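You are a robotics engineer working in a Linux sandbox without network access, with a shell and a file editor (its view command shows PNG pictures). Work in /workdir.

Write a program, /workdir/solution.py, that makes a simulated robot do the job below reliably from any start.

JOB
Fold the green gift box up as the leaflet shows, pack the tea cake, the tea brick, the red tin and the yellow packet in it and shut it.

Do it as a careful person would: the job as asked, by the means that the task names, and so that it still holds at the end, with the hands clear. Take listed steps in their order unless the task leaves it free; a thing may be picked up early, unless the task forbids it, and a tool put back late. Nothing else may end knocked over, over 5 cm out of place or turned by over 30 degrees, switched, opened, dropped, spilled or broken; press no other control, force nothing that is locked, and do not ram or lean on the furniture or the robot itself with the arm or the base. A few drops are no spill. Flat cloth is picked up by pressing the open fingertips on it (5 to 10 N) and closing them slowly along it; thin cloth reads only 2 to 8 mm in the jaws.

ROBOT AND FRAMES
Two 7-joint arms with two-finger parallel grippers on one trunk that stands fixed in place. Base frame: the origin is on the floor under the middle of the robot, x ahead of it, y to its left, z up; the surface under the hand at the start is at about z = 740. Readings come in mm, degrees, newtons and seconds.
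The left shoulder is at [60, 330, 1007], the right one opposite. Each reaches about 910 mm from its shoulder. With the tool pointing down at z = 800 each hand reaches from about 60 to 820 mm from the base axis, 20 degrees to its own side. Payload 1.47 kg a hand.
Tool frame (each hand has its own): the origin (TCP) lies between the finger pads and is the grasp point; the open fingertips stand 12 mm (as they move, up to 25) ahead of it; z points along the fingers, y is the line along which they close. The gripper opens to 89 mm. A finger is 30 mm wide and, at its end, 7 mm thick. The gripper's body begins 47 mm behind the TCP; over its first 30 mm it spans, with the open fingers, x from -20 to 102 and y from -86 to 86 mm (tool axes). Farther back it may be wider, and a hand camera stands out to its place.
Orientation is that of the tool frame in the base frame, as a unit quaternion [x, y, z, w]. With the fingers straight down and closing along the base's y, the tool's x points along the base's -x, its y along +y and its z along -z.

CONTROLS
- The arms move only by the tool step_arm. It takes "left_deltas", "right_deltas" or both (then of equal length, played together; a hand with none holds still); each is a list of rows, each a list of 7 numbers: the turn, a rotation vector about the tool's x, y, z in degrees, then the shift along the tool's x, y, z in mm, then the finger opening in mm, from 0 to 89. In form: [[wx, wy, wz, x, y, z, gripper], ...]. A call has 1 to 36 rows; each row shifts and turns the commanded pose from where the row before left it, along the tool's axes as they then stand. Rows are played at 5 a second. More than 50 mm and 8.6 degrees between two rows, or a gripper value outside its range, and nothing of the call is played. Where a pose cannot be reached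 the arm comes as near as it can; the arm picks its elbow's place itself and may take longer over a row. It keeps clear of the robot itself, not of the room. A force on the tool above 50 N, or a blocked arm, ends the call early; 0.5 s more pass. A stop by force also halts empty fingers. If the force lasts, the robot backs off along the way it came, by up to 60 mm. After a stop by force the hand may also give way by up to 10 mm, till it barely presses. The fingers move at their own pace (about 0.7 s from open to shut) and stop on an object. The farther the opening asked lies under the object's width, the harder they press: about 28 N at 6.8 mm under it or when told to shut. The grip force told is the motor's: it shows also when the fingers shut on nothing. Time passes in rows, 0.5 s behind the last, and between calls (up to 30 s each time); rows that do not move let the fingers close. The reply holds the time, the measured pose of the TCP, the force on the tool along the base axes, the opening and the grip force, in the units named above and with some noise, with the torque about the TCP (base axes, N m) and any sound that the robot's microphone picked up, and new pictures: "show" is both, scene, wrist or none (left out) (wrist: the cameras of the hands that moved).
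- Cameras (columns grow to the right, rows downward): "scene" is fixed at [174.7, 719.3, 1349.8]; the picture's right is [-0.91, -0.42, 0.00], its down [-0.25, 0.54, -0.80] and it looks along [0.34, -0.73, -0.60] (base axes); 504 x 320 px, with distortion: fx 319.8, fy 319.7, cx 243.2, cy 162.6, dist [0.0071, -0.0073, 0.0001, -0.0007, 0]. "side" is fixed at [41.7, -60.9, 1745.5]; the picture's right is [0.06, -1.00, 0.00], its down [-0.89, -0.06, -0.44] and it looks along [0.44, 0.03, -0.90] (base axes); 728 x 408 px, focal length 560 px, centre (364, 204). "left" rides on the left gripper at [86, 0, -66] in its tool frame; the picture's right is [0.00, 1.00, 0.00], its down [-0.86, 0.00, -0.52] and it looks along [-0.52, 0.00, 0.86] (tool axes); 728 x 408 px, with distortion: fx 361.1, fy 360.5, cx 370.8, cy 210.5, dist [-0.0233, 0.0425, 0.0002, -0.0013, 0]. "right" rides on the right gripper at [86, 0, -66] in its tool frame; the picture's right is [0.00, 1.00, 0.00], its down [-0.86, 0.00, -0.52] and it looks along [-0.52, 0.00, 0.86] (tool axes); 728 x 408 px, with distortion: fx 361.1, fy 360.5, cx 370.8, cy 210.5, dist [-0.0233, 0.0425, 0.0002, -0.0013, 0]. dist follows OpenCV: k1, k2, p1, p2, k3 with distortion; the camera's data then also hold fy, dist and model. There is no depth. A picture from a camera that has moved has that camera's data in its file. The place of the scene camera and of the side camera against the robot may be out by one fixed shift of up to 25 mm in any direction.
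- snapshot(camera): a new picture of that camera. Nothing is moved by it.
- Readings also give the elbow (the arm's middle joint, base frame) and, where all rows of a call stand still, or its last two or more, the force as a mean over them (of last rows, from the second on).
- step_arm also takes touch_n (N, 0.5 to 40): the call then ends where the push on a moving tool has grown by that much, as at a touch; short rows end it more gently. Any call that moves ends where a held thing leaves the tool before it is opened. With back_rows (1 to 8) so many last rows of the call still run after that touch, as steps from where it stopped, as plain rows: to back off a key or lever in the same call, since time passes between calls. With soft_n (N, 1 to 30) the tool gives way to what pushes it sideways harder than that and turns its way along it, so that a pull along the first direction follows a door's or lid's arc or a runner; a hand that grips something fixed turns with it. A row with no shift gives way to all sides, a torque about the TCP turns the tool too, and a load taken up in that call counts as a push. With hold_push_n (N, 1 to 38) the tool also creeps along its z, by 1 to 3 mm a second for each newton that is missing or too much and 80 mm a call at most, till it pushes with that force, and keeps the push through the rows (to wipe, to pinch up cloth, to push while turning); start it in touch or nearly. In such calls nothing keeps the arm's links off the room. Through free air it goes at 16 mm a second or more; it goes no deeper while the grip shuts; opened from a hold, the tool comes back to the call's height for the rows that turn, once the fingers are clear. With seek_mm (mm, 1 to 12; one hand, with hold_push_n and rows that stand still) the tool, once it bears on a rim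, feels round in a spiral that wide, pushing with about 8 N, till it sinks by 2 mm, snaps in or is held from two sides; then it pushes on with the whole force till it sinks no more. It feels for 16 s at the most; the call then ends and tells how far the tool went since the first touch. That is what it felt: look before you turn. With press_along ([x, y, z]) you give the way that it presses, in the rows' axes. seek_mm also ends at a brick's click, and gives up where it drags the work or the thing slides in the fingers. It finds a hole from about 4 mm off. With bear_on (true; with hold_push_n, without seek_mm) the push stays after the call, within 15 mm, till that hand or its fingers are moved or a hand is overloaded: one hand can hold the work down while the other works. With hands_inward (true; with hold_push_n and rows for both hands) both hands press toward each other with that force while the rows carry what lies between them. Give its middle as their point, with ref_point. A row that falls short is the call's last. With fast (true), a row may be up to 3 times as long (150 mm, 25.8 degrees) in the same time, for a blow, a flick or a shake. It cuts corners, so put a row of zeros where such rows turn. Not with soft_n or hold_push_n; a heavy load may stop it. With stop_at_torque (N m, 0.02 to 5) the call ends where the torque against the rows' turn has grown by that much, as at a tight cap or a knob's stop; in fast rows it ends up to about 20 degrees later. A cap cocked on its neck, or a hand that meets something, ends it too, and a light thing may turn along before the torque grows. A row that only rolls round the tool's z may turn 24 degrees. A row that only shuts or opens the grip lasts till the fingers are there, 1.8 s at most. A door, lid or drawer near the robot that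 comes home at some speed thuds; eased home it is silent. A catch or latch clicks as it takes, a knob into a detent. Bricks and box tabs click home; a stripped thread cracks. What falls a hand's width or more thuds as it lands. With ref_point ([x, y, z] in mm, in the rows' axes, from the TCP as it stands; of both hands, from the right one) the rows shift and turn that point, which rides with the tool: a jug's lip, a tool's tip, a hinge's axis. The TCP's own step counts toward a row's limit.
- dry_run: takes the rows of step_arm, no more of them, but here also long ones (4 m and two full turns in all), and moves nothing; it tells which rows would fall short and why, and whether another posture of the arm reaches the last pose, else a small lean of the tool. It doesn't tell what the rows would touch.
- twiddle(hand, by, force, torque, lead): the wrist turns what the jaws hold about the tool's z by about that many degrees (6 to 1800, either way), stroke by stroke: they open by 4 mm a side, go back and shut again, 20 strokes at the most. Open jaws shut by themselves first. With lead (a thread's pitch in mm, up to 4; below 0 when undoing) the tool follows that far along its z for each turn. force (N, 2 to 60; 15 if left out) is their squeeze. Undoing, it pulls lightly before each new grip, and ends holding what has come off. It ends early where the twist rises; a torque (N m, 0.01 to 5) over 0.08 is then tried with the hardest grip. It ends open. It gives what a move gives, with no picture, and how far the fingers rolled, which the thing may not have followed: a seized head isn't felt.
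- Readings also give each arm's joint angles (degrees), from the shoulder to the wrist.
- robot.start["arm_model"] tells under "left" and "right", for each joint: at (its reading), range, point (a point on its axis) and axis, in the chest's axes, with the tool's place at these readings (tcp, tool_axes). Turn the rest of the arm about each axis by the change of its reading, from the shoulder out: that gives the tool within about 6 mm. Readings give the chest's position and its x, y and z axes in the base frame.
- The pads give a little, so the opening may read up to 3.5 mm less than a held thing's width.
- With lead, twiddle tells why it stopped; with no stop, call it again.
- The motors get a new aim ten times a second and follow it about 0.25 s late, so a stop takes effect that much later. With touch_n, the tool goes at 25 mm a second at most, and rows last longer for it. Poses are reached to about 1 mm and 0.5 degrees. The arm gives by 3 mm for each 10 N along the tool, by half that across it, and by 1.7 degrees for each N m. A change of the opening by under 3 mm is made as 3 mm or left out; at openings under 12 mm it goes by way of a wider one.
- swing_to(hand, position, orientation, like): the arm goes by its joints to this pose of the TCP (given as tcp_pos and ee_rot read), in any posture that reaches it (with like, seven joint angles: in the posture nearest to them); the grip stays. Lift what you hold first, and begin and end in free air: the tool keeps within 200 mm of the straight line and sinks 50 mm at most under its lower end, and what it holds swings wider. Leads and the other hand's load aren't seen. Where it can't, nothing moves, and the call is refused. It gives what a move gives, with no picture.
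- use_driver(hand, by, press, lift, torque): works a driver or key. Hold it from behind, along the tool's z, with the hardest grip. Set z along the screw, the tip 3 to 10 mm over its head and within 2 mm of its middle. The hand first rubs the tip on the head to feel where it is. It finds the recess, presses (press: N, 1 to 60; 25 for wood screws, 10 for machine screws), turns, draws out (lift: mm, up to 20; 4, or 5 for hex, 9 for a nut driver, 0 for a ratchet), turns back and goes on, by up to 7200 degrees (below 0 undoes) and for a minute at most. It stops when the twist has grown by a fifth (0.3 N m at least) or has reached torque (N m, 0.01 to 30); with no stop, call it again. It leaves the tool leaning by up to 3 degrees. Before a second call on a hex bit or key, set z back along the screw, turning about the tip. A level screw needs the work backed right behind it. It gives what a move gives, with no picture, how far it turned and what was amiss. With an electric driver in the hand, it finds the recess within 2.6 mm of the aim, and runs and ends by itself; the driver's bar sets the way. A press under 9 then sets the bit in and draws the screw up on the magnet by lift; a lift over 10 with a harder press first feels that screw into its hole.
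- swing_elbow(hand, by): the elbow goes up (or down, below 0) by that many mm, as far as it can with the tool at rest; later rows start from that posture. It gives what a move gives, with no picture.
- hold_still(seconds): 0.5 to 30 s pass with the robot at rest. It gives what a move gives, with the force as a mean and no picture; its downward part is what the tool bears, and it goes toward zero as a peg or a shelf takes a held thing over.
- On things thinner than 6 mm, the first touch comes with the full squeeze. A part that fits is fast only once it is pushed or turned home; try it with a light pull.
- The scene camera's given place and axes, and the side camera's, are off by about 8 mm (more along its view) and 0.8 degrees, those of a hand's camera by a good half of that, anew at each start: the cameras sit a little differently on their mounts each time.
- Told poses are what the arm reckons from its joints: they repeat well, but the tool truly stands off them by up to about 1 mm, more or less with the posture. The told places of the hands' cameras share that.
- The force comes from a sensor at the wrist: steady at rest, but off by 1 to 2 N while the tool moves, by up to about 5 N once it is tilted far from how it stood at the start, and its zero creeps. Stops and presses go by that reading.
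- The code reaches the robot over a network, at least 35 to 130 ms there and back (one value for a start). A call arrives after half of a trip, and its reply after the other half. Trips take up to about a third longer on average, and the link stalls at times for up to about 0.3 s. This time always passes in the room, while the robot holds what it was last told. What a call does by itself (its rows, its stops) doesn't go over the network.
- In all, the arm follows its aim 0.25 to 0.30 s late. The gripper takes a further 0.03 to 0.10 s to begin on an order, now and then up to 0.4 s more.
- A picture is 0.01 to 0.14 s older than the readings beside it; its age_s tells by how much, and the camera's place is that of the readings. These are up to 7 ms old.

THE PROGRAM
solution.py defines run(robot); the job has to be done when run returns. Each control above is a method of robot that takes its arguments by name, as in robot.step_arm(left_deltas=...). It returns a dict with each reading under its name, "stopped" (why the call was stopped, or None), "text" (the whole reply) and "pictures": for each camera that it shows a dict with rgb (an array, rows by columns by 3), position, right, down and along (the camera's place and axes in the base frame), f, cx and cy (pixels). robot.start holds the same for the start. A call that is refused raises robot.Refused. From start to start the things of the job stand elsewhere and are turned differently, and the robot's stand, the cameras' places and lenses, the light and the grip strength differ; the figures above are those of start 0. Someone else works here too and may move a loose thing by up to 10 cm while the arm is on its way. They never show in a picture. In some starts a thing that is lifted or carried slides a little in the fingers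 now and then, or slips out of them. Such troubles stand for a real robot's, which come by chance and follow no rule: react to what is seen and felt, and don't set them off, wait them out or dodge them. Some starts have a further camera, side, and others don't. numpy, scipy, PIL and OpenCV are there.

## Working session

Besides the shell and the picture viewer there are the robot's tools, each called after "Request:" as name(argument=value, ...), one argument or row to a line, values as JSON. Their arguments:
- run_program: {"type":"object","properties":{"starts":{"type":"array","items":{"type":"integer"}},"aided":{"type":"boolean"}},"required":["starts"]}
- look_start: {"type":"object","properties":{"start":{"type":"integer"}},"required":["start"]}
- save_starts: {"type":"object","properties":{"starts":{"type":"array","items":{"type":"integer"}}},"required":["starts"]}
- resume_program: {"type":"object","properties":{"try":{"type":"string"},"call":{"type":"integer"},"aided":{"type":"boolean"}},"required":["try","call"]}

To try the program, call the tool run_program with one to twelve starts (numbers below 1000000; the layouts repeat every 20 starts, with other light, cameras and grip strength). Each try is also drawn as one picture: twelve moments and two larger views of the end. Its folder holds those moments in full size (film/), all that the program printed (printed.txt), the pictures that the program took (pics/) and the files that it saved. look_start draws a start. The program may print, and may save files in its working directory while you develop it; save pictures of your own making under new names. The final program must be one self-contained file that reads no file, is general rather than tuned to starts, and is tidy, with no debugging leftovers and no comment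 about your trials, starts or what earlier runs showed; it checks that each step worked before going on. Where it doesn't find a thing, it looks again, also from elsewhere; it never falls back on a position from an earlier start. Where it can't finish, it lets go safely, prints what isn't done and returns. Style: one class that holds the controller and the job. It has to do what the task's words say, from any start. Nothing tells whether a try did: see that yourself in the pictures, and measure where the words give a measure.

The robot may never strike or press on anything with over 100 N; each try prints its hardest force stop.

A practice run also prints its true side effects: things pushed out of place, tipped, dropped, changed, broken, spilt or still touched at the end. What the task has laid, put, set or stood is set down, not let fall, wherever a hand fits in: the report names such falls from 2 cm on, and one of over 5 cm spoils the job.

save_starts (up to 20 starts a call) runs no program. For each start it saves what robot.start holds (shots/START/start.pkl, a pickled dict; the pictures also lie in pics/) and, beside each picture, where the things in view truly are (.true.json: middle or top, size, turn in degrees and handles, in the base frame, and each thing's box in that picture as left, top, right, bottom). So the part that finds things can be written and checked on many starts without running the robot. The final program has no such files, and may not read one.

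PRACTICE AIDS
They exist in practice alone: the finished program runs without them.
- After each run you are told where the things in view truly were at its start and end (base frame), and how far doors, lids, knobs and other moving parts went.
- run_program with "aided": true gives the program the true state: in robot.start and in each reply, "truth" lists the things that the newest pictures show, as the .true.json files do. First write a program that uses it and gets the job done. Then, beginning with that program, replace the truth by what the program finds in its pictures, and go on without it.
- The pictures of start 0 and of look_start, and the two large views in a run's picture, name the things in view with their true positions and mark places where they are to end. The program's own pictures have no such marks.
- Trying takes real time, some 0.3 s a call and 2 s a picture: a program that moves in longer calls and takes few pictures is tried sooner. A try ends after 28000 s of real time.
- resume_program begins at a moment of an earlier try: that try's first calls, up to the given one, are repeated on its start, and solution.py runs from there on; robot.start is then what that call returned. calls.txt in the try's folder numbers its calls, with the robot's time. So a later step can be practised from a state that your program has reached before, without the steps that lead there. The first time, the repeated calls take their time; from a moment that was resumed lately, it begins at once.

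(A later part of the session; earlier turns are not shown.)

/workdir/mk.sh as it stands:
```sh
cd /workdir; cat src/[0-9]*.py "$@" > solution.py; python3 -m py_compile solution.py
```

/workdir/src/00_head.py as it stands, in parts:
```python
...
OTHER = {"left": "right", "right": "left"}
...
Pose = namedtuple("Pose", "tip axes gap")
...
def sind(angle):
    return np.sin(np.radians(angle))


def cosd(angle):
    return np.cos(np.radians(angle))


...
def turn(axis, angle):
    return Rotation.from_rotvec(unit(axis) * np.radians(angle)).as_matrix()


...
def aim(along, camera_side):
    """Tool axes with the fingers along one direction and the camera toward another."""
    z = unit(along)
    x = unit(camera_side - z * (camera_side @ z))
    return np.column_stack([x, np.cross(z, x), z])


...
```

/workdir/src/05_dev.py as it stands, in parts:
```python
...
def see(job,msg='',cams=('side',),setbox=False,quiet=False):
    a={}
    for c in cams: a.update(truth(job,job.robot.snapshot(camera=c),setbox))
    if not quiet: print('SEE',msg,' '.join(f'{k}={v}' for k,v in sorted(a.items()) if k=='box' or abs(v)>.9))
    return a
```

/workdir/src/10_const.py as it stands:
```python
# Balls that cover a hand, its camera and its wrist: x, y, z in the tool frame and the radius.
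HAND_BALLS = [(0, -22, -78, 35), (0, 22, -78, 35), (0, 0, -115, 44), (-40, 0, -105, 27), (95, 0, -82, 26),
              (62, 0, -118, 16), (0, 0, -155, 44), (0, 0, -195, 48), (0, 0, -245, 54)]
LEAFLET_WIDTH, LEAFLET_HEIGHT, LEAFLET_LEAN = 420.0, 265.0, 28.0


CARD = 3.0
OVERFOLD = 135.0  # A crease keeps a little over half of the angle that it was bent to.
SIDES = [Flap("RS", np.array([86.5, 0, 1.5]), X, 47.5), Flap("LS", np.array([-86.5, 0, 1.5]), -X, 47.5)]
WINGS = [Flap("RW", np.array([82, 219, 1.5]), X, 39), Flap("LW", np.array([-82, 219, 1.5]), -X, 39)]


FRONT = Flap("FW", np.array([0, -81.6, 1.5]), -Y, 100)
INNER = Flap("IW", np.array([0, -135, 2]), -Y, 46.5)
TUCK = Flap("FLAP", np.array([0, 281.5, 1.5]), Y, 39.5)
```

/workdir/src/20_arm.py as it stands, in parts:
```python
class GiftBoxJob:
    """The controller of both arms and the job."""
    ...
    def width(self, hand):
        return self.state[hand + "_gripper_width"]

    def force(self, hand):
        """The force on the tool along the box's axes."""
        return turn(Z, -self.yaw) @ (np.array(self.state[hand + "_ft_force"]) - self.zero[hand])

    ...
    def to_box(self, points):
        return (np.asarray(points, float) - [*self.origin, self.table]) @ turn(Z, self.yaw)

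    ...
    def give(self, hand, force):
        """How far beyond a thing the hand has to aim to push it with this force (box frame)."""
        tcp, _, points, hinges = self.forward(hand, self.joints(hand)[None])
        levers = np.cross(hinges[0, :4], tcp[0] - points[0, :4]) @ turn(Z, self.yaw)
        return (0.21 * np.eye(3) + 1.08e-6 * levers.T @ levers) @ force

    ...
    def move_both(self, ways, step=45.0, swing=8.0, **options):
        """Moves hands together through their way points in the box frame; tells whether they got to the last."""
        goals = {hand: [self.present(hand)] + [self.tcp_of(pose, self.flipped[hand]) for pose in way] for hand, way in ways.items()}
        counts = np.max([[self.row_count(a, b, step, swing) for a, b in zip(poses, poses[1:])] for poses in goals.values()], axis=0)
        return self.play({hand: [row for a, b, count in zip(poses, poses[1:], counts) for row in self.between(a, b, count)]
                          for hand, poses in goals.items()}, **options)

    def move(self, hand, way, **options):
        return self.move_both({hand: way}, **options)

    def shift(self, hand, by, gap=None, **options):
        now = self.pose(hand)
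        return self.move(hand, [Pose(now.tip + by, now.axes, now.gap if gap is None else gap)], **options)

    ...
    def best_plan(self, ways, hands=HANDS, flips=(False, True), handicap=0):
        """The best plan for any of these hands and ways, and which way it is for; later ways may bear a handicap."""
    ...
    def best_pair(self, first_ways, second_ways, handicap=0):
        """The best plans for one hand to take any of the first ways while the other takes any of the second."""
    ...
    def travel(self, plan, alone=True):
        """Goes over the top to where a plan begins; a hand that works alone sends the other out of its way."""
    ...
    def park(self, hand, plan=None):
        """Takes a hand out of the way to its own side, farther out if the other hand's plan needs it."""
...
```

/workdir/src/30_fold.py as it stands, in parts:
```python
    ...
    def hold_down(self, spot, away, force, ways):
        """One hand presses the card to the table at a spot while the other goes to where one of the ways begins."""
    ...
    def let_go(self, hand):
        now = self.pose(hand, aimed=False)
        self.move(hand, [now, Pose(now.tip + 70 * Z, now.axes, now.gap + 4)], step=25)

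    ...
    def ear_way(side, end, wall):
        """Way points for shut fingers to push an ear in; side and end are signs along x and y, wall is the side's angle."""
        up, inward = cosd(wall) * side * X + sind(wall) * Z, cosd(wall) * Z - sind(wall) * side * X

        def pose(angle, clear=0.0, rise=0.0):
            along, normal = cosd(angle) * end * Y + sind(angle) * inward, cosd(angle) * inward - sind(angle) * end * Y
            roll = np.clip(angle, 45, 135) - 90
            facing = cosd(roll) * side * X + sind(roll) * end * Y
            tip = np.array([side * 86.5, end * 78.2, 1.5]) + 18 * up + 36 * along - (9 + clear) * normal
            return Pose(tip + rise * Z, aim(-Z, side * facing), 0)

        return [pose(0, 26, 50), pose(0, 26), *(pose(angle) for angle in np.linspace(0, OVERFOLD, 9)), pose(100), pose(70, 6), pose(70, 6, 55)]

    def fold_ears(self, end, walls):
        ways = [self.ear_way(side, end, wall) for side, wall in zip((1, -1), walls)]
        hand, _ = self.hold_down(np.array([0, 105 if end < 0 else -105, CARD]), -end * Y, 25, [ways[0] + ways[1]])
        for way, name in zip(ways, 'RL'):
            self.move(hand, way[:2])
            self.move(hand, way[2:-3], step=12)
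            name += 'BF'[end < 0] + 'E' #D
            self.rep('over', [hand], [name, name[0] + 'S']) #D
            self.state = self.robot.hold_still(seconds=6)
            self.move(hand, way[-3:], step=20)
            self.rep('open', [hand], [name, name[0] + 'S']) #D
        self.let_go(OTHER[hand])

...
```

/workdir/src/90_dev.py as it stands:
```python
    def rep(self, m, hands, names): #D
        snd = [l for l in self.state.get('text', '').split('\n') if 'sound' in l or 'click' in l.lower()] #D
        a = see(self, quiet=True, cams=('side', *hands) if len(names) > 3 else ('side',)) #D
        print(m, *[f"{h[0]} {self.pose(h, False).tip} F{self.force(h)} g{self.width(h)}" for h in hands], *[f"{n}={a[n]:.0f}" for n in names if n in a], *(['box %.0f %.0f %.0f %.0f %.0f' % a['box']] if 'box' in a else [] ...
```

View /workdir/runs/038_start0/film.png

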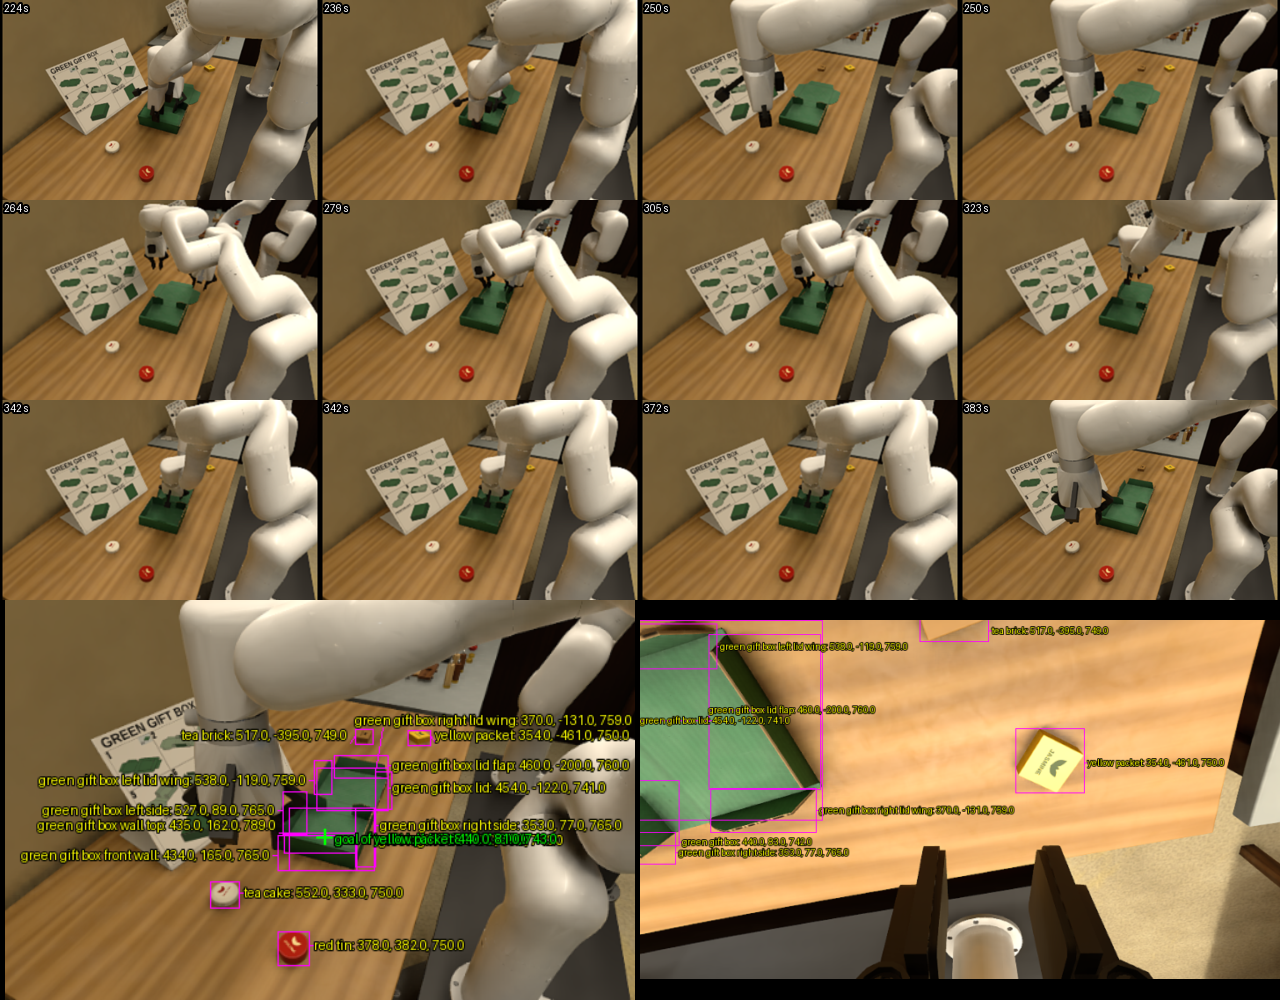

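```bash
cd /workdir && cat >> src/10_const.py <<'EOF'
# A tea: its width between the fingers, its length, its height, by what turn it looks the same and its place in the box.
Tea = namedtuple("Tea", "name width length height symmetry place")
TEAS = [Tea("tea cake", 56, 56, 20, 0, (-36, -27)), Tea("tea brick", 42, 58, 19, 180, (38, -26)),
        Tea("red tin", 53, 53, 21, 0, (36, 36)), Tea("yellow packet", 50, 50, 21, 90, (-37, 36))]

EOF
cat > src/40_pack.py <<'EOF'

    # ---- packing

    def pack(self, tea, middle, heading):
        """Puts a tea in its place; it lies at middle with its length along heading (box frame)."""
        grip, wide = tea.width - 5, tea.width + 24
        ways = []
        for roll, end in product(np.arange(0, 180, tea.symmetry or 45), (Y, -Y)):
            taken, put = aim(-Z, turn(Z, heading + roll) @ X), aim(-Z, end)
            ways.append([Pose(np.array([*middle, 70]), taken, wide), Pose(np.array([*middle, 5]), taken, wide),
                         Pose(np.array([*middle, 75]), taken, grip), Pose(np.array([*tea.place, 75]), put, grip),
                         Pose(np.array([*tea.place, 5 + CARD]), put, grip)])
        plan, index = self.best_plan(ways)
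        hand, (above, down, up, over, inside) = self.travel(plan), ways[index]
        self.move(hand, [down, down], step=25)
        self.move(hand, [down._replace(gap=grip)] * 4)
        print('grip', self.width(hand), self.state[hand + '_finger_force']) #D
        self.move(hand, [up, over, over, over], step=30, carrying=True)
        print('weight', self.force(hand)) #D
        self.move(hand, [inside._replace(tip=inside.tip + 6 * Z)], step=20, carrying=True)
        self.move(hand, [inside._replace(tip=inside.tip - 2 * Z)], step=2, touch_n=3, carrying=True)
        print('down', self.pose(hand, False).tip, self.force(hand)) #D
        self.shift(hand, 0, gap=tea.width + 8)
        self.shift(hand, 70 * Z, step=25)
EOF
cat > src/50_shut.py <<'EOF'

    # ---- shutting

    @staticmethod
    def on_lid(back, lid, along, off=0.0):
        """A point so far along the lid and so far off its inner side, with the back wall and the lid at these angles from the table."""
        return (np.array([0, 81.6, 1.5]) + 47 * np.array([0, cosd(back), sind(back)])
                + along * np.array([0, cosd(lid), sind(lid)]) + off * np.array([0, -sind(lid), cosd(lid)]))

    def raise_lid(self):
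        def pinch(back, lid, lean, gap=0, out=0):
            along = sind(lean) * Y - cosd(lean) * Z
            return Pose(self.on_lid(back, lid, 155, 19) - out * along, aim(along, X), gap)

        def push(back, lid, clear=0):
            return Pose(self.on_lid(back, lid, 135, -7 - clear) if lid > 85 else self.on_lid(back, lid, 153) + (9 + clear) * Y - 18 * Z, aim(-Z, X), 0)

        take = [pinch(0, 0, -8, 36, 60), pinch(0, 0, -8, 36), pinch(0, 0, -8)]
        lift = [pinch(back, lid, lid * 0.7 - 8) for back, lid in ((10, 17), (20, 35), (32, 52), (48, 70))]
        over = [push(back, lid) for back, lid in ((25, 35), (38, 55), (55, 75), (75, 95), (90, 115), (90, 130), (90, 145))]
        stances = [aim(sind(lean) * Y - cosd(lean) * Z, X) for lean in (0, 15, 25)]
        holds = [[Pose(np.array([0, -78.3, 28]) - out * axes[:, 2], axes, 36) for out in (50, 0)] for axes in stances[:1]]
        (holder, worker), (stance, _) = self.best_pair(holds, [take + lift + over[:5]])
        other = self.travel(holder)
        self.move(other, [holds[stance][1]] * 2 + [holds[stance][1]._replace(gap=0)] * 4, step=25)
        hand = self.travel(worker, alone=False)
        names = ['BW', 'LID', 'FLAP', 'RW', 'LW', 'RBE', 'LBE'] #D
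        self.move(hand, [take[1], take[1]] + [take[2]] * 4, step=25)
        self.rep('pinch', [hand, other], names) #D
        self.move(hand, lift, step=20, carrying=True)
        self.rep('lift', [hand, other], names) #D
        self.state = self.robot.hold_still(seconds=3)
        self.move(hand, [lift[2], lift[1], lift[1]._replace(gap=40), pinch(20, 35, 16, 40, 50)], step=25)
        self.rep('free', [hand, other], names) #D
        outside = push(20, 28, 25)
        self.move(hand, [outside._replace(tip=outside.tip + 90 * Z), outside], step=30)
        for pose in over[:5]: #D
            self.move(hand, [pose], step=20)
            self.rep('push', [hand, other], names) #D
        return hand
EOF
cat > w/e20.py <<'EOF'

def run(robot):
    b=GiftBoxJob(robot); see(b,setbox=True)
    for tea in TEAS:
        t=b.tr[tea.name]; b.pack(tea,b.to_box(t['centre'])[:2],t['yaw']-b.yaw)
    b.park('left'); b.park('right'); see(b,setbox=True)
    for tea in TEAS: print(b.to_box(b.tr[tea.name]['centre']),b.tr[tea.name]['yaw']-b.yaw)
    b.raise_lid()
EOF
sh mk.sh w/e20.py; tail -1 runs/038_start0/calls.txt
```

```text
198 382.8 s snapshot
```

Request:
resume_program(
  try="038_start0",
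  call=197,
  aided=true,
)

```text
start 0: the program crashed; ended at 475 s after 46 calls; force stops 0; side effects: none; picture: runs/039_start0/film.png
truly, at the start (base frame, mm): green gift box middle [443.0, 84.0, 741.0], turned -177.0 degrees; tea cake middle [552.0, 333.0, 750.0], turned -88.0 degrees; green gift box inside top [444.0, 83.0, 743.0], turned -177.0 degrees; tea brick middle [517.0, -395.0, 749.0], turned 95.0 degrees; red tin middle [378.0, 382.0, 750.0], turned 154.0 degrees; yellow packet middle [354.0, -461.0, 750.0], turned 141.0 degrees; green gift box front wall middle [438.0, 189.0, 741.0], turned to -0.0 degrees (shut 90.0, open 0.0); green gift box wall top middle [437.0, 216.0, 741.0], turned to -0.0 degrees (shut 90.0, open 0.0); green gift box inner wall middle [436.0, 243.0, 741.0], turned to 0.0 degrees (shut 90.0, open 0.0); green gift box right front ear middle [328.0, 186.0, 741.0], turned to -0.0 degrees (shut 90.0, open 0.0); green gift box lid middle [453.0, -121.0, 741.0], turned to 0.0 degrees (shut 90.0, open 0.0); green gift box lid flap middle [458.0, -216.0, 741.0], turned to 0.0 degrees (shut 90.0, open 0.0); green gift box left front ear middle [548.0, 197.0, 741.0], turned to -0.0 degrees (shut 90.0, open 0.0); green gift box right lid wing middle [354.0, -129.0, 741.0], turned to 0.0 degrees (shut 90.0, open 0.0); green gift box right side middle [333.0, 79.0, 741.0], turned to 0.0 degrees (shut 90.0, open 0.0); green gift box left lid wing middle [554.0, -119.0, 741.0], turned to 0.0 degrees (shut 90.0, open 0.0)
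truly, at the end (base frame, mm): green gift box middle [440.0, 83.0, 741.0], turned -176.0 degrees; tea cake middle [474.0, 112.0, 753.0], turned -86.0 degrees; green gift box inside top [440.0, 81.0, 743.0], turned -176.0 degrees; tea brick middle [400.0, 107.0, 752.0], turned -86.0 degrees; red tin middle [408.0, 45.0, 753.0], turned -175.0 degrees; yellow packet middle [479.0, 50.0, 753.0], turned 4.0 degrees; green gift box lid flap middle [460.0, -200.0, 760.0], turned to 81.9 degrees (shut 90.0, open 0.0); green gift box wall top middle [435.0, 162.0, 789.0], turned to 79.6 degrees (shut 90.0, open 0.0); green gift box front wall middle [434.0, 165.0, 765.0], turned to 89.5 degrees (shut 90.0, open 0.0); green gift box inner wall middle [435.0, 158.0, 767.0], turned to 99.4 degrees (shut 90.0, open 0.0); green gift box right front ear middle [377.0, 157.0, 766.0], turned to 89.6 degrees (shut 90.0, open 0.0); green gift box right lid wing middle [370.0, -131.0, 759.0], turned to 80.4 degrees (shut 90.0, open 0.0); green gift box lid middle [454.0, -122.0, 742.0], turned to -0.0 degrees (shut 90.0, open 0.0); green gift box left lid wing middle [538.0, -119.0, 759.0], turned to 84.6 degrees (shut 90.0, open 0.0); green gift box left side middle [527.0, 89.0, 765.0], turned to 88.7 degrees (shut 90.0, open 0.0); green gift box right side middle [353.0, 77.0, 765.0], turned to 88.7 degrees (shut 90.0, open 0.0)
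truly, parts that move: green gift box front wall turns from 90 (shut) to 0 (open) degrees: -0 at the start, -0 to 89.5 on the way, 89.5 at the end; green gift box wall top turns from 90 (shut) to 0 (open) degrees: -0 at the start, -0 to 79.6 on the way, 79.6 at the end; green gift box inner wall turns from 90 (shut) to 0 (open) degrees: 0 at the start, 0 to 101.8 on the way, 99.4 at the end; green gift box right front ear turns from 90 (shut) to 0 (open) degrees: -0 at the start, -0 to 89.6 on the way, 89.6 at the end; green gift box lid turns from 90 (shut) to 0 (open) degrees: 0 at the start, 0 to 0.2 on the way, -0 at the end; green gift box lid flap turns from 90 (shut) to 0 (open) degrees: 0 at the start, 0 to 137.4 on the way, 81.9 at the end; green gift box left front ear turns from 90 (shut) to 0 (open) degrees: -0 at the start, -0 to 89.6 on the way, 89.6 at the end; green gift box right lid wing turns from 90 (shut) to 0 (open) degrees: 0 at the start, 0 to 135.1 on the way, 80.4 at the end
SEE  FLAP=81.9 FW=89.5 IW=99.4 LFE=89.6 LS=88.7 LW=84.6 RFE=89.6 RW=80.4 WT=79.6 box=(440.0, 83.0, 742.0, -176.0, 0)
plan left 25 True 0
grip 55.6 18.3
weight [-0.3  0.  -0.4]
down [-36.2 -26.5   7.2] [-0.5 -0.1 -0.2]
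plan right 24 True 0
grip 42.0 16.5
weight [-0.1  0.2  0. ]
down [ 38.9 -26.7   7.4] [-0.5  0.  -0.3]
plan left 24 True 4
grip 52.4 18.0
weight [ 0.1  0.1 -0.5]
down [34.6 35.3  5.5] [-0.1  0.1 -0.5]
plan right 24 True 3
grip 49.6 16.0
weight [0.2 0.2 0.3]
down [-35.9  35.7   7.9] [0.1 0.6 0.5]
SEE  FLAP=81.9 FW=89.5 IW=99.4 LFE=89.6 LS=88.7 LW=84.6 RFE=89.6 RW=80.4 WT=79.6 box=(440.0, 83.0, 741.0, -176.0, 0)
[-35.9 -26.6  13. ] 90.0
[ 38.2 -26.7  12. ] 90.0
[34.6 35.7 13. ] 1.0
[-36.6  35.6  13. ] 180.0
pair -11 ('left', 24, 24, -8, (0, 0))
Traceback (most recent call last):
  File "solution.py", line 659, in run
    b.raise_lid()
    ~~~~~~~~~~~^^
  File "solution.py", line 629, in raise_lid
    (holder, worker), (stance, _) = self.best_pair(holds, [take + lift + over[:5]])
                                    ~~~~~~~~~~~~~~^^^^^^^^^^^^^^^^^^^^^^^^^^^^^^^^^
  File "solution.py", line 361, in best_pair
    raise Failure("the arms don't reach the places for the next step together")
<run_path>.Failure: the arms don't reach the places for the next step together
```

```bash
cd /workdir && python3 - <<'EOF'
s=open('src/50_shut.py').read()
s=s.replace("""            return Pose(self.on_lid(back, lid, 135, -7 - clear) if lid > 85 else self.on_lid(back, lid, 153) + (9 + clear) * Y - 18 * Z, aim(-Z, X), 0)
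""","""            along = -sind(25) * Y - cosd(25) * Z
            return Pose(self.on_lid(back, lid, 135, -7 - clear) if lid > 65 else self.on_lid(back, lid, 153) + (9 + clear) * Y + 18 * along, aim(along, X), 0)
""")
s=s.replace("""        stances = [aim(sind(lean) * Y - cosd(lean) * Z, X) for lean in (0, 15, 25)]
        holds = [[Pose(np.array([0, -78.3, 28]) - out * axes[:, 2], axes, 36) for out in (50, 0)] for axes in stances[:1]]
""","""        stances = [(x, aim(-sind(x / 1.6) * X - cosd(x / 1.6) * Z, X)) for x in (0, 25, -25, 45, -45)]
        holds = [[Pose(np.array([x, -78.3, 32]) - out * axes[:, 2], axes, 30) for out in (50, 0)] for x, axes in stances]
""")
s=s.replace("((10, 17), (20, 35), (32, 52), (48, 70))","((9, 16), (18, 32), (30, 48), (42, 62))")
s=s.replace("pinch(20, 35, 16, 40, 50)","pinch(18, 32, 14, 40, 50)").replace("outside = push(20, 28, 25)","outside = push(17, 17, 25)").replace("((25, 35), (38, 55),","((17, 20), (25, 35), (38, 55),")
s=s.replace("over[:5]","over[:6]")
open('src/50_shut.py','w').write(s)
EOF
cat > w/e21.py <<'EOF'

def run(robot):
    b=GiftBoxJob(robot); see(b,setbox=True)
    b.raise_lid()
EOF
sh mk.sh w/e21.py; tail -1 runs/039_start0/calls.txt
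```

```text
243 474.7 s snapshot
```

Request:
resume_program(
  try="039_start0",
  call=242,
  aided=true,
)

```text
start 0: the program ran to its end; ended at 514 s after 44 calls; force stops 0; side effects: gift box front is still touched; gift box inner is still touched; picture: runs/040_start0/film.png
truly, at the start (base frame, mm): green gift box middle [443.0, 84.0, 741.0], turned -177.0 degrees; tea cake middle [552.0, 333.0, 750.0], turned -88.0 degrees; green gift box inside top [444.0, 83.0, 743.0], turned -177.0 degrees; tea brick middle [517.0, -395.0, 749.0], turned 95.0 degrees; red tin middle [378.0, 382.0, 750.0], turned 154.0 degrees; yellow packet middle [354.0, -461.0, 750.0], turned 141.0 degrees; green gift box front wall middle [438.0, 189.0, 741.0], turned to -0.0 degrees (shut 90.0, open 0.0); green gift box wall top middle [437.0, 216.0, 741.0], turned to -0.0 degrees (shut 90.0, open 0.0); green gift box inner wall middle [436.0, 243.0, 741.0], turned to 0.0 degrees (shut 90.0, open 0.0); green gift box right front ear middle [328.0, 186.0, 741.0], turned to -0.0 degrees (shut 90.0, open 0.0); green gift box lid middle [453.0, -121.0, 741.0], turned to 0.0 degrees (shut 90.0, open 0.0); green gift box lid flap middle [458.0, -216.0, 741.0], turned to 0.0 degrees (shut 90.0, open 0.0); green gift box left front ear middle [548.0, 197.0, 741.0], turned to -0.0 degrees (shut 90.0, open 0.0); green gift box right lid wing middle [354.0, -129.0, 741.0], turned to 0.0 degrees (shut 90.0, open 0.0); green gift box right side middle [333.0, 79.0, 741.0], turned to 0.0 degrees (shut 90.0, open 0.0); green gift box left lid wing middle [554.0, -119.0, 741.0], turned to 0.0 degrees (shut 90.0, open 0.0)
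truly, at the end (base frame, mm): green gift box middle [440.0, 83.0, 741.0], turned -176.0 degrees; tea cake middle [474.0, 112.0, 753.0], turned -86.0 degrees; green gift box inside top [440.0, 81.0, 743.0], turned -176.0 degrees; tea brick middle [399.0, 107.0, 752.0], turned -86.0 degrees; red tin middle [407.0, 44.0, 753.0], turned -176.0 degrees; yellow packet middle [478.0, 51.0, 753.0], turned 4.0 degrees; green gift box left front ear middle [492.0, 165.0, 766.0], turned to 89.6 degrees (shut 90.0, open 0.0); green gift box wall top middle [434.0, 161.0, 789.0], turned to 79.9 degrees (shut 90.0, open 0.0); green gift box inner wall middle [434.0, 158.0, 767.0], turned to 100.5 degrees (shut 90.0, open 0.0); green gift box front wall middle [434.0, 164.0, 765.0], turned to 89.6 degrees (shut 90.0, open 0.0); green gift box left side middle [526.0, 89.0, 765.0], turned to 88.7 degrees (shut 90.0, open 0.0); green gift box left back ear middle [506.0, 5.0, 766.0], turned to 81.9 degrees (shut 90.0, open 0.0); green gift box right side middle [353.0, 77.0, 765.0], turned to 88.7 degrees (shut 90.0, open 0.0); green gift box right back ear middle [384.0, -3.0, 766.0], turned to 81.7 degrees (shut 90.0, open 0.0); green gift box back wall middle [447.0, -22.0, 744.0], turned to 5.9 degrees (shut 90.0, open 0.0); green gift box lid middle [453.0, -114.0, 780.0], turned to 20.4 degrees (shut 90.0, open 0.0)
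truly, parts that move: green gift box front wall turns from 90 (shut) to 0 (open) degrees: -0 at the start, -0 to 90 on the way, 89.6 at the end; green gift box wall top turns from 90 (shut) to 0 (open) degrees: -0 at the start, -0 to 80 on the way, 79.9 at the end; green gift box inner wall turns from 90 (shut) to 0 (open) degrees: 0 at the start, 0 to 100.5 on the way, 100.5 at the end; green gift box right front ear turns from 90 (shut) to 0 (open) degrees: -0 at the start, -0 to 89.6 on the way, 89.6 at the end; green gift box lid turns from 90 (shut) to 0 (open) degrees: 0 at the start, 0 to 54.5 on the way, 20.4 at the end; green gift box lid flap turns from 90 (shut) to 0 (open) degrees: 0 at the start, 0 to 82.2 on the way, 71.8 at the end; green gift box left front ear turns from 90 (shut) to 0 (open) degrees: -0 at the start, -0 to 89.6 on the way, 89.6 at the end; green gift box right lid wing turns from 90 (shut) to 0 (open) degrees: 0 at the start, 0 to 80.4 on the way, 80.4 at the end
SEE  FLAP=81.9 FW=89.5 IW=99.4 LS=88.7 LW=84.6 RS=88.7 RW=80.4 WT=79.6 box=(440.0, 83.0, 741.0, -176.0, 0)
pair 29 ('left', 23, 24, 82, (4, 0))
pinch r [  0.2 284.3  20. ] F[0.2 1.6 0.3] g2.8 l [-45.2 -78.4  32.5] F[ 0.4 -1.1  0.2] g9.6 LID=0 FLAP=82 RW=80 LW=85 LBE=82 box 440 83 741 -176 0
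lift r [  0.7 173.4 178.2] F[0.2 1.3 0. ] g2.8 l [-44.6 -78.1  32.8] F[ 0.2 -1.   0.7] g9.6 LID=42 FLAP=59 RW=80 LW=85 LBE=82 box 440 83 742 -176 0 heard: click, click
free r [  0.7 235.  162.8] F[0.1 0.3 0.2] g40.0 l [-44.4 -78.1  32.4] F[-0.1  0.2 -0.1] g9.6 LID=18 FLAP=72 RW=80 LW=85 LBE=82 box 440 83 741 -176 0
push r [  0.5 272.5  50.6] F[0.2 0.1 0.2] g0.0 l [-44.4 -78.   32.4] F[ 0.2 -0.  -0.1] g9.6 LID=18 FLAP=72 RW=80 LW=85 LBE=82 box 440 83 741 -176 0
push r [  0.8 252.1  92.4] F[ 0.1  0.9 -0.2] g0.0 l [-44.4 -78.2  32.4] F[ 0.2 -0.6  0.2] g9.6 LID=26 FLAP=72 RW=80 LW=85 box 440 83 741 -176 0
push r [  0.4 208.4 139. ] F[-0.2  0.7  0.4] g0.0 l [-44.4 -78.2  32.4] F[ 1.  -1.4  1.2] g9.6 LID=38 FLAP=72 RW=80 LW=85 LBE=82 box 440 83 742 -176 0
push r [  0.6 150.8 167.9] F[ 0.1  0.8 -0.3] g0.0 l [-44.4 -78.1  32.4] F[ 0.3 -0.6 -0.1] g9.6 LID=54 FLAP=72 RW=80 LW=84 LBE=82 box 440 83 742 -176 0
push r [  1.2  89.5 181.4] F[ 0.1 -0.   0.1] g0.0 l [-44.3 -78.   32.4] F[ 0.4 -0.5 -0.1] g9.6 LID=20 LW=84 RBE=82 LBE=82 box 440 83 741 -176 0
push r [  0.6  31.1 172.6] F[-0.5  0.3 -0.2] g0.0 l [-44.4 -78.   32.4] F[ 0.2 -0.   0.1] g9.6 BW=6 LID=20 RBE=82 LBE=82 box 440 83 741 -176 0
```

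```bash
cd /workdir && python3 - <<'EOF'
s=open('src/30_fold.py').read()
s=s.replace("np.linspace(0, OVERFOLD, 9)), pose(100), pose(70, 6), pose(70, 6, 55)]","np.linspace(0, 152, 10)), pose(110), pose(76, 6), pose(76, 6, 55)]")
open('src/30_fold.py','w').write(s)
EOF
cat > src/50_shut.py <<'EOF'

    # ---- shutting

    @staticmethod
    def on_lid(back, lid, along, off=0.0):
        """A point so far along the lid and so far off its inner side, with the back wall and the lid at these angles from the table."""
        return (np.array([0, 81.6, 1.5]) + 47 * np.array([0, cosd(back), sind(back)])
                + along * np.array([0, cosd(lid), sind(lid)]) + off * np.array([0, -sind(lid), cosd(lid)]))

    @staticmethod
    def shoehorn(lean, x=0.0, offset=0.0):
        """Fingertips on the front wall's top, leaning outward, with their narrow sides just inside the wall."""
        axes = aim(sind(lean) * Y - cosd(lean) * Z, -Y)
        return Pose(np.array([x, -82.5, WALL]) + 3 * axes[:, 0] + offset, axes, 36)

    def behind_lid(self, back, lid, radius, lean=30, clear=0.0):
        """Fingers, leaning back, whose narrow sides or tips touch the lid's outer face so far from its hinge."""
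        axes, outward = aim(-sind(lean) * Y - cosd(lean) * Z, Y), sind(lid) * Y - cosd(lid) * Z
        if lid + lean < 90:
            return Pose(self.on_lid(back, lid, LID + 1.5, -1.5) + (LID - radius) * axes[:, 2] + (15 + clear) * axes[:, 0], axes, 36)
        return Pose(self.on_lid(back, lid, radius, -1.5) + (15 * abs(outward @ axes[:, 0]) + clear) * outward, axes, 36)

    def wing_way(self, side):
        """Way points to take a wing by its faces and raise the lid and the back wall by it."""
        def pinch(angle, gap=0, out=0):
            along = sind(angle - 32) * Y - cosd(angle - 32) * Z
            return Pose(self.on_lid(angle, angle, 85, 18) + side * 83 * X - out * along, aim(along, -Y), gap)

        return [pinch(0, 30, 55), pinch(0, 30), *(pinch(angle) for angle in (0, 12, 24, 36, 48, 60, 45, 30)), pinch(30, 30), pinch(30, 30, 55)]

    def shut(self):
        names = ['BW', 'LID', 'FLAP', 'RW', 'LW', 'RBE', 'LBE'] #D
        raises = [self.wing_way(side) for side in (1, -1)]
        outside = self.behind_lid(22, 22, 135, clear=22)
        over = [self.behind_lid(*step) for step in ((24, 24, 135), (38, 42, 133), (50, 59, 130), (65, 80, 120), (80, 100, 108), (90, 115, 100),
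                                                    (90, 130, 100), (90, 143, 101), (90, 155, 102))]
        (holder, worker), (_, pick) = self.best_pair([[self.shoehorn(22, 0, 50 * Z), self.shoehorn(22)]], raises)
        other = self.travel(holder)
        self.move(other, [self.shoehorn(22, 0, 6 * Z)], step=25)
        press = self.give(other, -20 * Z)
        self.move(other, [self.shoehorn(22, 0, press)], step=3)
        hand, way = self.travel(worker, alone=False), raises[pick]
        self.move(hand, [way[1]] * 2 + [way[2]] * 4, step=25)
        self.rep('pinch', [hand, other], names) #D
        self.move(hand, way[3:8], step=20, carrying=True)
        self.rep('lift', [hand, other], names) #D
        self.move(hand, way[8:], step=25)
        self.rep('free', [hand, other], names) #D
        self.travel(self.best_plan([[outside._replace(tip=outside.tip + 70 * Z + 30 * Y), outside, *over]], [hand])[0], alone=False)
        self.move(hand, [outside], step=30)
        for pose in over: #D
            self.move(hand, [pose], step=15)
            self.rep('push', [hand], names) #D
        for lid, lean in ((157, 12), (160, 4), (164, 0), (168, 0), (172, 0)): #D
            self.move_both({hand: [self.behind_lid(90, lid, 103)], other: [self.shoehorn(lean, 0, press)]}, step=3, swing=3)
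            self.rep('tuck', [hand, other], names) #D
        self.move(other, [self.shoehorn(12, 0, press), self.shoehorn(15, 0, 3 * Z), self.shoehorn(22, 0, 20 * Z - 20 * Y)._replace(gap=40)], step=10)
        self.rep('off', [hand], names) #D
        for lid in (176, 180, 182): #D
            self.move(hand, [self.behind_lid(90, lid, 103)], step=3)
            self.rep('press', [hand], names) #D
        self.state = self.robot.hold_still(seconds=30)
        self.rep('held', [hand], names) #D
        self.shift(hand, 40 * Z, step=5)
        self.rep('free', [hand], names) #D
EOF
echo 'WALL, LID = 50.0, 153.0' >> src/10_const.py; echo >> src/10_const.py; echo >> src/10_const.py
cat > w/e21.py <<'EOF'

def run(robot):
    b=GiftBoxJob(robot); see(b,setbox=True)
    b.fold_ears(1,(89,89))
    b.park('left'); b.park('right'); see(b,setbox=True)
    b.shut()
    b.park('left'); b.park('right'); see(b,setbox=True)
    robot.hold_still(seconds=20); see(b)
EOF
python3 - <<'EOF'
s=open('/workdir/src/30_fold.py').read()
s=s.replace("np.array([0, 105 if end < 0 else -105, CARD])","np.array([0, 105 if end < 0 else -45, CARD])")
open('/workdir/src/30_fold.py','w').write(s)
EOF
sh mk.sh w/e21.py
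```

```text
(no output)
```

```bash
cd /workdir && python3 - <<'EOF'
s=open('/workdir/src/30_fold.py').read()
s=s.replace("np.array([0, 105 if end < 0 else -45, CARD])","np.array([0, 105 if end < 0 else -105, CARD])")
open('/workdir/src/30_fold.py','w').write(s)
EOF
cat > w/e21.py <<'EOF'

def run(robot):
    b=GiftBoxJob(robot); see(b,setbox=True)
    ways = [b.ear_way(side, 1, 89) for side in (1,-1)]
    ways=[[w[7]._replace(tip=w[7].tip+60*Z+12*Y),w[7]._replace(tip=w[7].tip+12*Y)]+w[7:] for w in ways]
    hand,_=b.hold_down(np.array([0,235,CARD]),Y,20,[ways[0]+ways[1]])
    for way,n in zip(ways,('RBE','LBE')):
        b.move(hand,way[:2]); b.move(hand,way[2:-3],step=12); b.rep('over',[hand],[n]); b.state=robot.hold_still(seconds=6)
        b.move(hand,way[-3:],step=20); b.rep('open',[hand],[n])
    b.let_go(OTHER[hand])
    b.park('left'); b.park('right'); see(b,setbox=True)
    b.shut()
    b.park('left'); b.park('right'); see(b,setbox=True)
    robot.hold_still(seconds=20); see(b)
EOF
sh mk.sh w/e21.py
```

```text
(no output)
```

Request:
resume_program(
  try="038_start0",
  call=197,
  aided=true,
)

```text
start 0: the program ran to its end; ended at 544 s after 119 calls; force stops 0; side effects: none; picture: runs/041_start0/film.png
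truly, at the start (base frame, mm): green gift box middle [443.0, 84.0, 741.0], turned -177.0 degrees; tea cake middle [552.0, 333.0, 750.0], turned -88.0 degrees; green gift box inside top [444.0, 83.0, 743.0], turned -177.0 degrees; tea brick middle [517.0, -395.0, 749.0], turned 95.0 degrees; red tin middle [378.0, 382.0, 750.0], turned 154.0 degrees; yellow packet middle [354.0, -461.0, 750.0], turned 141.0 degrees; green gift box front wall middle [438.0, 189.0, 741.0], turned to -0.0 degrees (shut 90.0, open 0.0); green gift box wall top middle [437.0, 216.0, 741.0], turned to -0.0 degrees (shut 90.0, open 0.0); green gift box inner wall middle [436.0, 243.0, 741.0], turned to 0.0 degrees (shut 90.0, open 0.0); green gift box right front ear middle [328.0, 186.0, 741.0], turned to -0.0 degrees (shut 90.0, open 0.0); green gift box lid middle [453.0, -121.0, 741.0], turned to 0.0 degrees (shut 90.0, open 0.0); green gift box lid flap middle [458.0, -216.0, 741.0], turned to 0.0 degrees (shut 90.0, open 0.0); green gift box left front ear middle [548.0, 197.0, 741.0], turned to -0.0 degrees (shut 90.0, open 0.0); green gift box right lid wing middle [354.0, -129.0, 741.0], turned to 0.0 degrees (shut 90.0, open 0.0); green gift box right side middle [333.0, 79.0, 741.0], turned to 0.0 degrees (shut 90.0, open 0.0); green gift box left lid wing middle [554.0, -119.0, 741.0], turned to 0.0 degrees (shut 90.0, open 0.0)
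truly, at the end (base frame, mm): green gift box middle [442.0, 86.0, 741.0], turned -176.0 degrees; tea cake middle [552.0, 333.0, 750.0], turned -88.0 degrees; green gift box inside top [442.0, 84.0, 743.0], turned -176.0 degrees; tea brick middle [517.0, -395.0, 749.0], turned 95.0 degrees; red tin middle [378.0, 382.0, 750.0], turned 154.0 degrees; yellow packet middle [354.0, -461.0, 750.0], turned 141.0 degrees; green gift box wall top middle [436.0, 164.0, 789.0], turned to 87.1 degrees (shut 90.0, open 0.0); green gift box front wall middle [436.0, 167.0, 765.0], turned to 89.4 degrees (shut 90.0, open 0.0); green gift box inner wall middle [436.0, 160.0, 766.0], turned to 92.0 degrees (shut 90.0, open 0.0); green gift box lid flap middle [437.0, 157.0, 766.0], turned to 89.7 degrees (shut 90.0, open 0.0); green gift box lid middle [442.0, 81.0, 787.0], turned to 90.7 degrees (shut 90.0, open 0.0); green gift box left lid wing middle [525.0, 90.0, 769.0], turned to 87.7 degrees (shut 90.0, open 0.0); green gift box left side middle [529.0, 92.0, 765.0], turned to 89.4 degrees (shut 90.0, open 0.0); green gift box right lid wing middle [360.0, 77.0, 769.0], turned to 87.7 degrees (shut 90.0, open 0.0); green gift box right side middle [356.0, 79.0, 765.0], turned to 89.4 degrees (shut 90.0, open 0.0)
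truly, parts that move: green gift box front wall turns from 90 (shut) to 0 (open) degrees: -0 at the start, -0 to 90.6 on the way, 89.4 at the end; green gift box wall top turns from 90 (shut) to 0 (open) degrees: -0 at the start, -0 to 87.1 on the way, 87.1 at the end; green gift box inner wall turns from 90 (shut) to 0 (open) degrees: 0 at the start, 0 to 99.4 on the way, 92 at the end; green gift box right front ear turns from 90 (shut) to 0 (open) degrees: -0 at the start, -0 to 89.9 on the way, 89.8 at the end; green gift box lid turns from 90 (shut) to 0 (open) degrees: 0 at the start, -1 to 90.7 on the way, 90.7 at the end; green gift box lid flap turns from 90 (shut) to 0 (open) degrees: 0 at the start, 0 to 102.5 on the way, 89.7 at the end; green gift box left front ear turns from 90 (shut) to 0 (open) degrees: -0 at the start, -0 to 90.6 on the way, 90.6 at the end; green gift box right lid wing turns from 90 (shut) to 0 (open) degrees: 0 at the start, 0 to 87.7 on the way, 87.7 at the end
W=85 RBE=97 box 442 85 741 -175 0
push r [ -0.6 237.4 108.6] F[0.1 0.7 0.2] g36.0 LID=4 FLAP=82 RW=80 LW=85 RBE=97 box 442 85 742 -175 0
push r [ -0.3 194.6 142.2] F[-0.1  0.7 -0.5] g36.0 BW=50 LID=8 FLAP=82 RW=80 LW=85 box 442 85 742 -175 1
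push r [ -0.3 137.5 160.1] F[ 0.2  0.8 -0.1] g36.0 BW=68 LID=10 FLAP=82 RW=80 LW=85 box 442 85 742 -175 0
push r [ -0.8  83.7 157.2] F[-0.1  0.5  0.3] g36.0 BW=87 LID=10 FLAP=82 RW=80 LW=85 box 442 85 742 -175 0
push r [ -0.5  48.4 144.3] F[-1.1  1.5  0.8] g36.0 BW=91 LID=23 FLAP=82 RW=80 LW=85 box 442 85 742 -175 0
push r [ -0.3  22.7 129.6] F[0.7 1.8 0.6] g36.0 BW=91 LID=38 FLAP=82 RW=80 LW=85 box 442 85 742 -175 0
push r [ -0.5   3.2 113.1] F[-0.3  1.9  0.5] g36.0 BW=91 LID=51 FLAP=82 RW=86 LW=86 RBE=97 box 442 85 742 -175 0
push r [-0.1 -9.4 95.4] F[-0.1  1.8  1.3] g36.0 BW=91 LID=63 FLAP=82 RW=87 LW=87 box 442 85 741 -175 0
tuck r [ -0.4 -10.2  94.2] F[2.2 3.9 4.4] g36.4 l [  0.2 -86.7  48.6] F[ 1.5 -3.9 17.3] g37.2 BW=91 LID=64 FLAP=87 RW=87 LW=87 box 442 85 741 -175 0
tuck r [ -0.9 -12.9  88.7] F[-1.   2.3  2.4] g36.0 l [  0.2 -86.8  50. ] F[ 0.2 -5.1 17.3] g37.2 BW=91 LID=68 FLAP=99 RW=87 LW=87 box 442 85 741 -175 0
tuck r [ -0.3 -15.1  83.4] F[-1.   2.3  2.4] g36.0 l [  0.1 -86.8  50. ] F[ 0.9 -6.3 18.9] g37.6 BW=91 LID=72 FLAP=102 RW=87 LW=87 box 442 85 741 -176 0
tuck r [ -0.1 -17.4  77.1] F[0.7 1.7 1.6] g36.0 l [  0.  -86.7  49.9] F[ 0.5 -6.1 18.7] g37.6 BW=91 LID=76 FLAP=102 RW=87 LW=87 box 442 85 741 -176 0
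tuck r [ -0.7 -18.2  74.5] F[2.  3.5 7. ] g36.4 l [  0.1 -86.7  49.8] F[ 0.5 -6.3 18.7] g37.6 BW=91 LID=78 FLAP=102 RW=87 LW=87 box 442 85 741 -176 0
off r [ -0.2 -19.   71. ] F[-0.3  0.2  1. ] g36.0 BW=91 LID=80 FLAP=96 RW=87 LW=87 box 442 85 741 -176 0
press r [ -0.7 -20.3  65. ] F[-0.2 -0.4  1.3] g36.0 BW=91 LID=84 FLAP=95 RW=88 LW=88 box 442 85 741 -176 0
press r [ -0.4 -21.3  58.6] F[-0.3  0.8  0.7] g36.0 BW=91 LID=89 FLAP=92 RW=88 LW=88 box 442 86 741 -176 0
press r [ -0.4 -21.4  56.9] F[0.3 1.3 3.3] g36.0 BW=91 LID=90 FLAP=91 RW=88 LW=88 box 442 86 741 -176 0
held r [ -0.4 -21.4  55.6] F[-0.1  0.4  1.3] g36.0 BW=91 LID=91 FLAP=90 RW=88 LW=88 box 442 86 741 -176 0
free r [ -0.7 -20.9  94.6] F[-0.1  0.3 -0.5] g36.0 BW=91 LID=91 FLAP=90 RW=88 LW=88 box 442 86 741 -176 0
SEE  FLAP=89.7 FW=89.4 IW=92.0 LID=90.7 LS=89.4 LW=87.7 RS=89.4 RW=87.7 WT=87.1 box=(442.0, 86.0, 741.0, -176.0, 0)
SEE  FLAP=89.7 FW=89.4 IW=92.0 LID=90.7 LS=89.4 LW=87.7 RS=89.4 RW=87.7 WT=87.1 box=(442.0, 86.0, 741.0, -176.0, 0)
```

View /workdir/runs/041_start0/film.png

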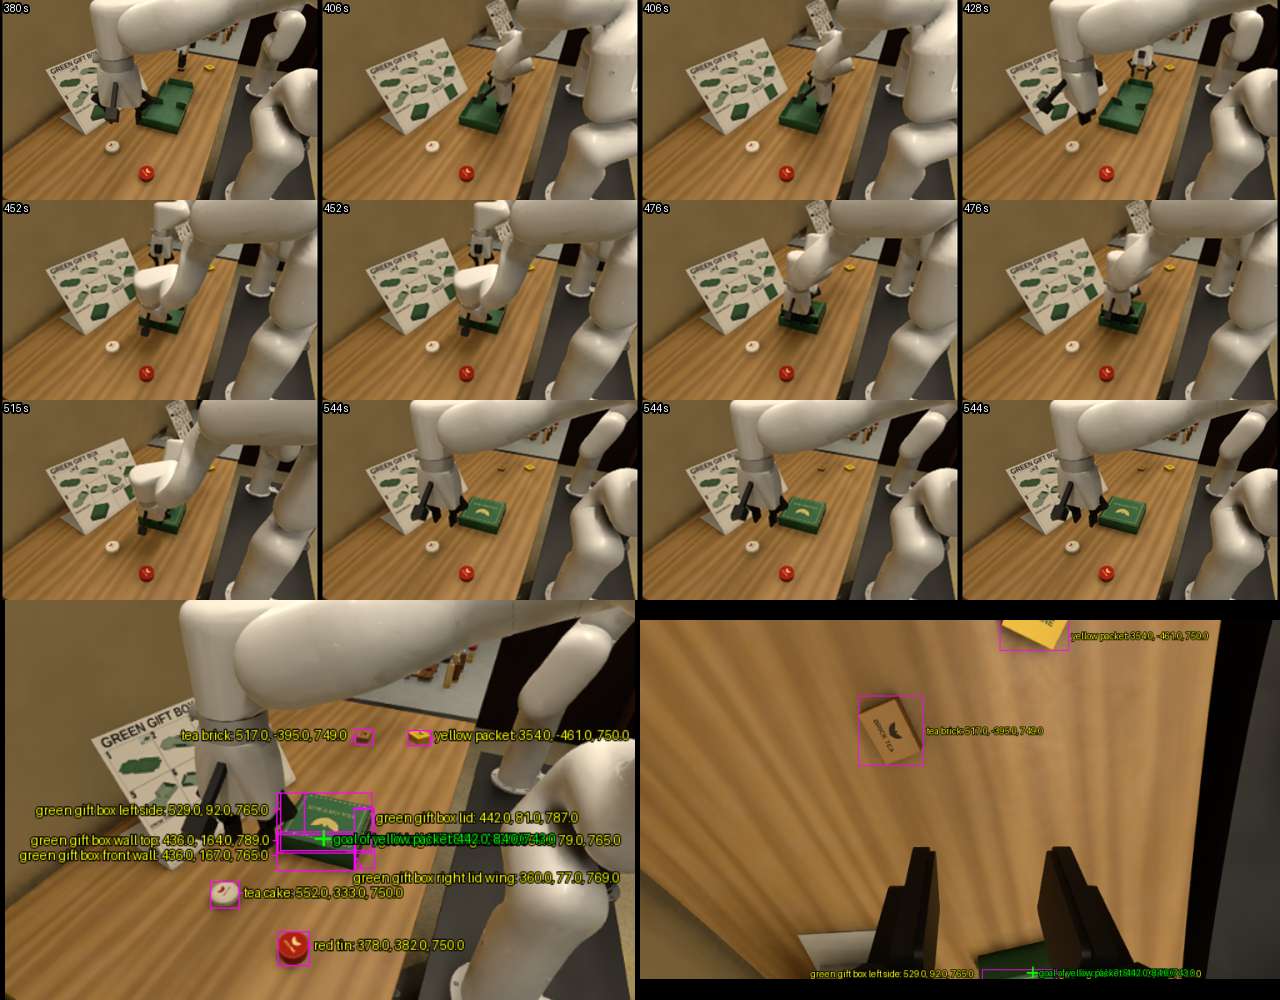

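```bash
cd /workdir && head -16 runs/041_start0/printed.txt | cut -c1-220; mkdir -p bak && cp -r src bak/src_041
```

```text
SEE  FLAP=81.9 FW=89.5 IW=99.4 LS=88.7 LW=84.6 RS=88.7 RW=80.4 WT=79.6 box=(440.0, 83.0, 742.0, -176.0, 0)
pair 29 ('right', 24, 24, 88, (2, 0))
holding r [  1.4 233.6   9.5] F[ 0.4  0.8 17.4] g61.6 box 440 83 742 -176 0
over l [61.4 50.2 19.4] F[-0.4  0.7 -0.2] g0.0 RBE=163 box 440 83 742 -176 0
open l [ 55.4 101.4  75.5] F[-0.2  0.1 -0.3] g0.0 RBE=97 box 440 83 742 -176 0
over l [-61.8  50.8  21.1] F[0.9 0.6 0. ] g0.0 LBE=164 box 440 83 742 -176 0
open l [-55.8 101.2  75.9] F[-0.2  0.1 -0.1] g0.0 LBE=97 box 440 83 742 -176 0
SEE  FLAP=81.9 FW=89.5 IW=99.4 LS=88.7 LW=84.6 RS=88.7 RW=80.4 WT=79.6 box=(440.0, 83.0, 742.0, -176.0, 0)
pair 31 ('left', 25, 24, 107, (0, 1))
pinch r [-82.8 213.   19.1] F[-1.   0.8  0.1] g3.2 l [  1.  -85.5  48. ] F[ 1.6 -0.6 17.6] g36.8 BW=-0 LID=0 FLAP=82 LW=90 LBE=97 box 441 83 742 -176 0
lift r [-82.9 134.1 124.9] F[-0.2  2.6  0.8] g3.2 l [  0.8 -86.4  47.7] F[ 1.7 -1.2 17.9] g37.2 BW=55 LID=4 FLAP=82 LW=90 LBE=97 box 441 83 742 -176 1
free r [-83.2 188.9 137.9] F[ 0.4 -0.3 -0.2] g30.0 l [  0.7 -86.4  47.7] F[ 1.1 -1.5 17.1] g36.8 LID=-1 FLAP=82 LW=85 RBE=97 LBE=97 box 441 84 741 -176 0
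plan right 24 False 0
posture right [ 11.6  -0.2 -11.4   0.1  -0.2  -0.3   0.3]
push r [ -0.2 270.9  59.4] F[0.1 1.6 0.3] g36.0 LID=1 FLAP=82 RW=80 LW=85 RBE=97 box 442 85 741 -175 0
push r [ -0.6 237.4 108.6] F[0.1 0.7 0.2] g36.0 LID=4 FLAP=82 RW=80 LW=85 RBE=97 box 442 85 742 -175 0
```

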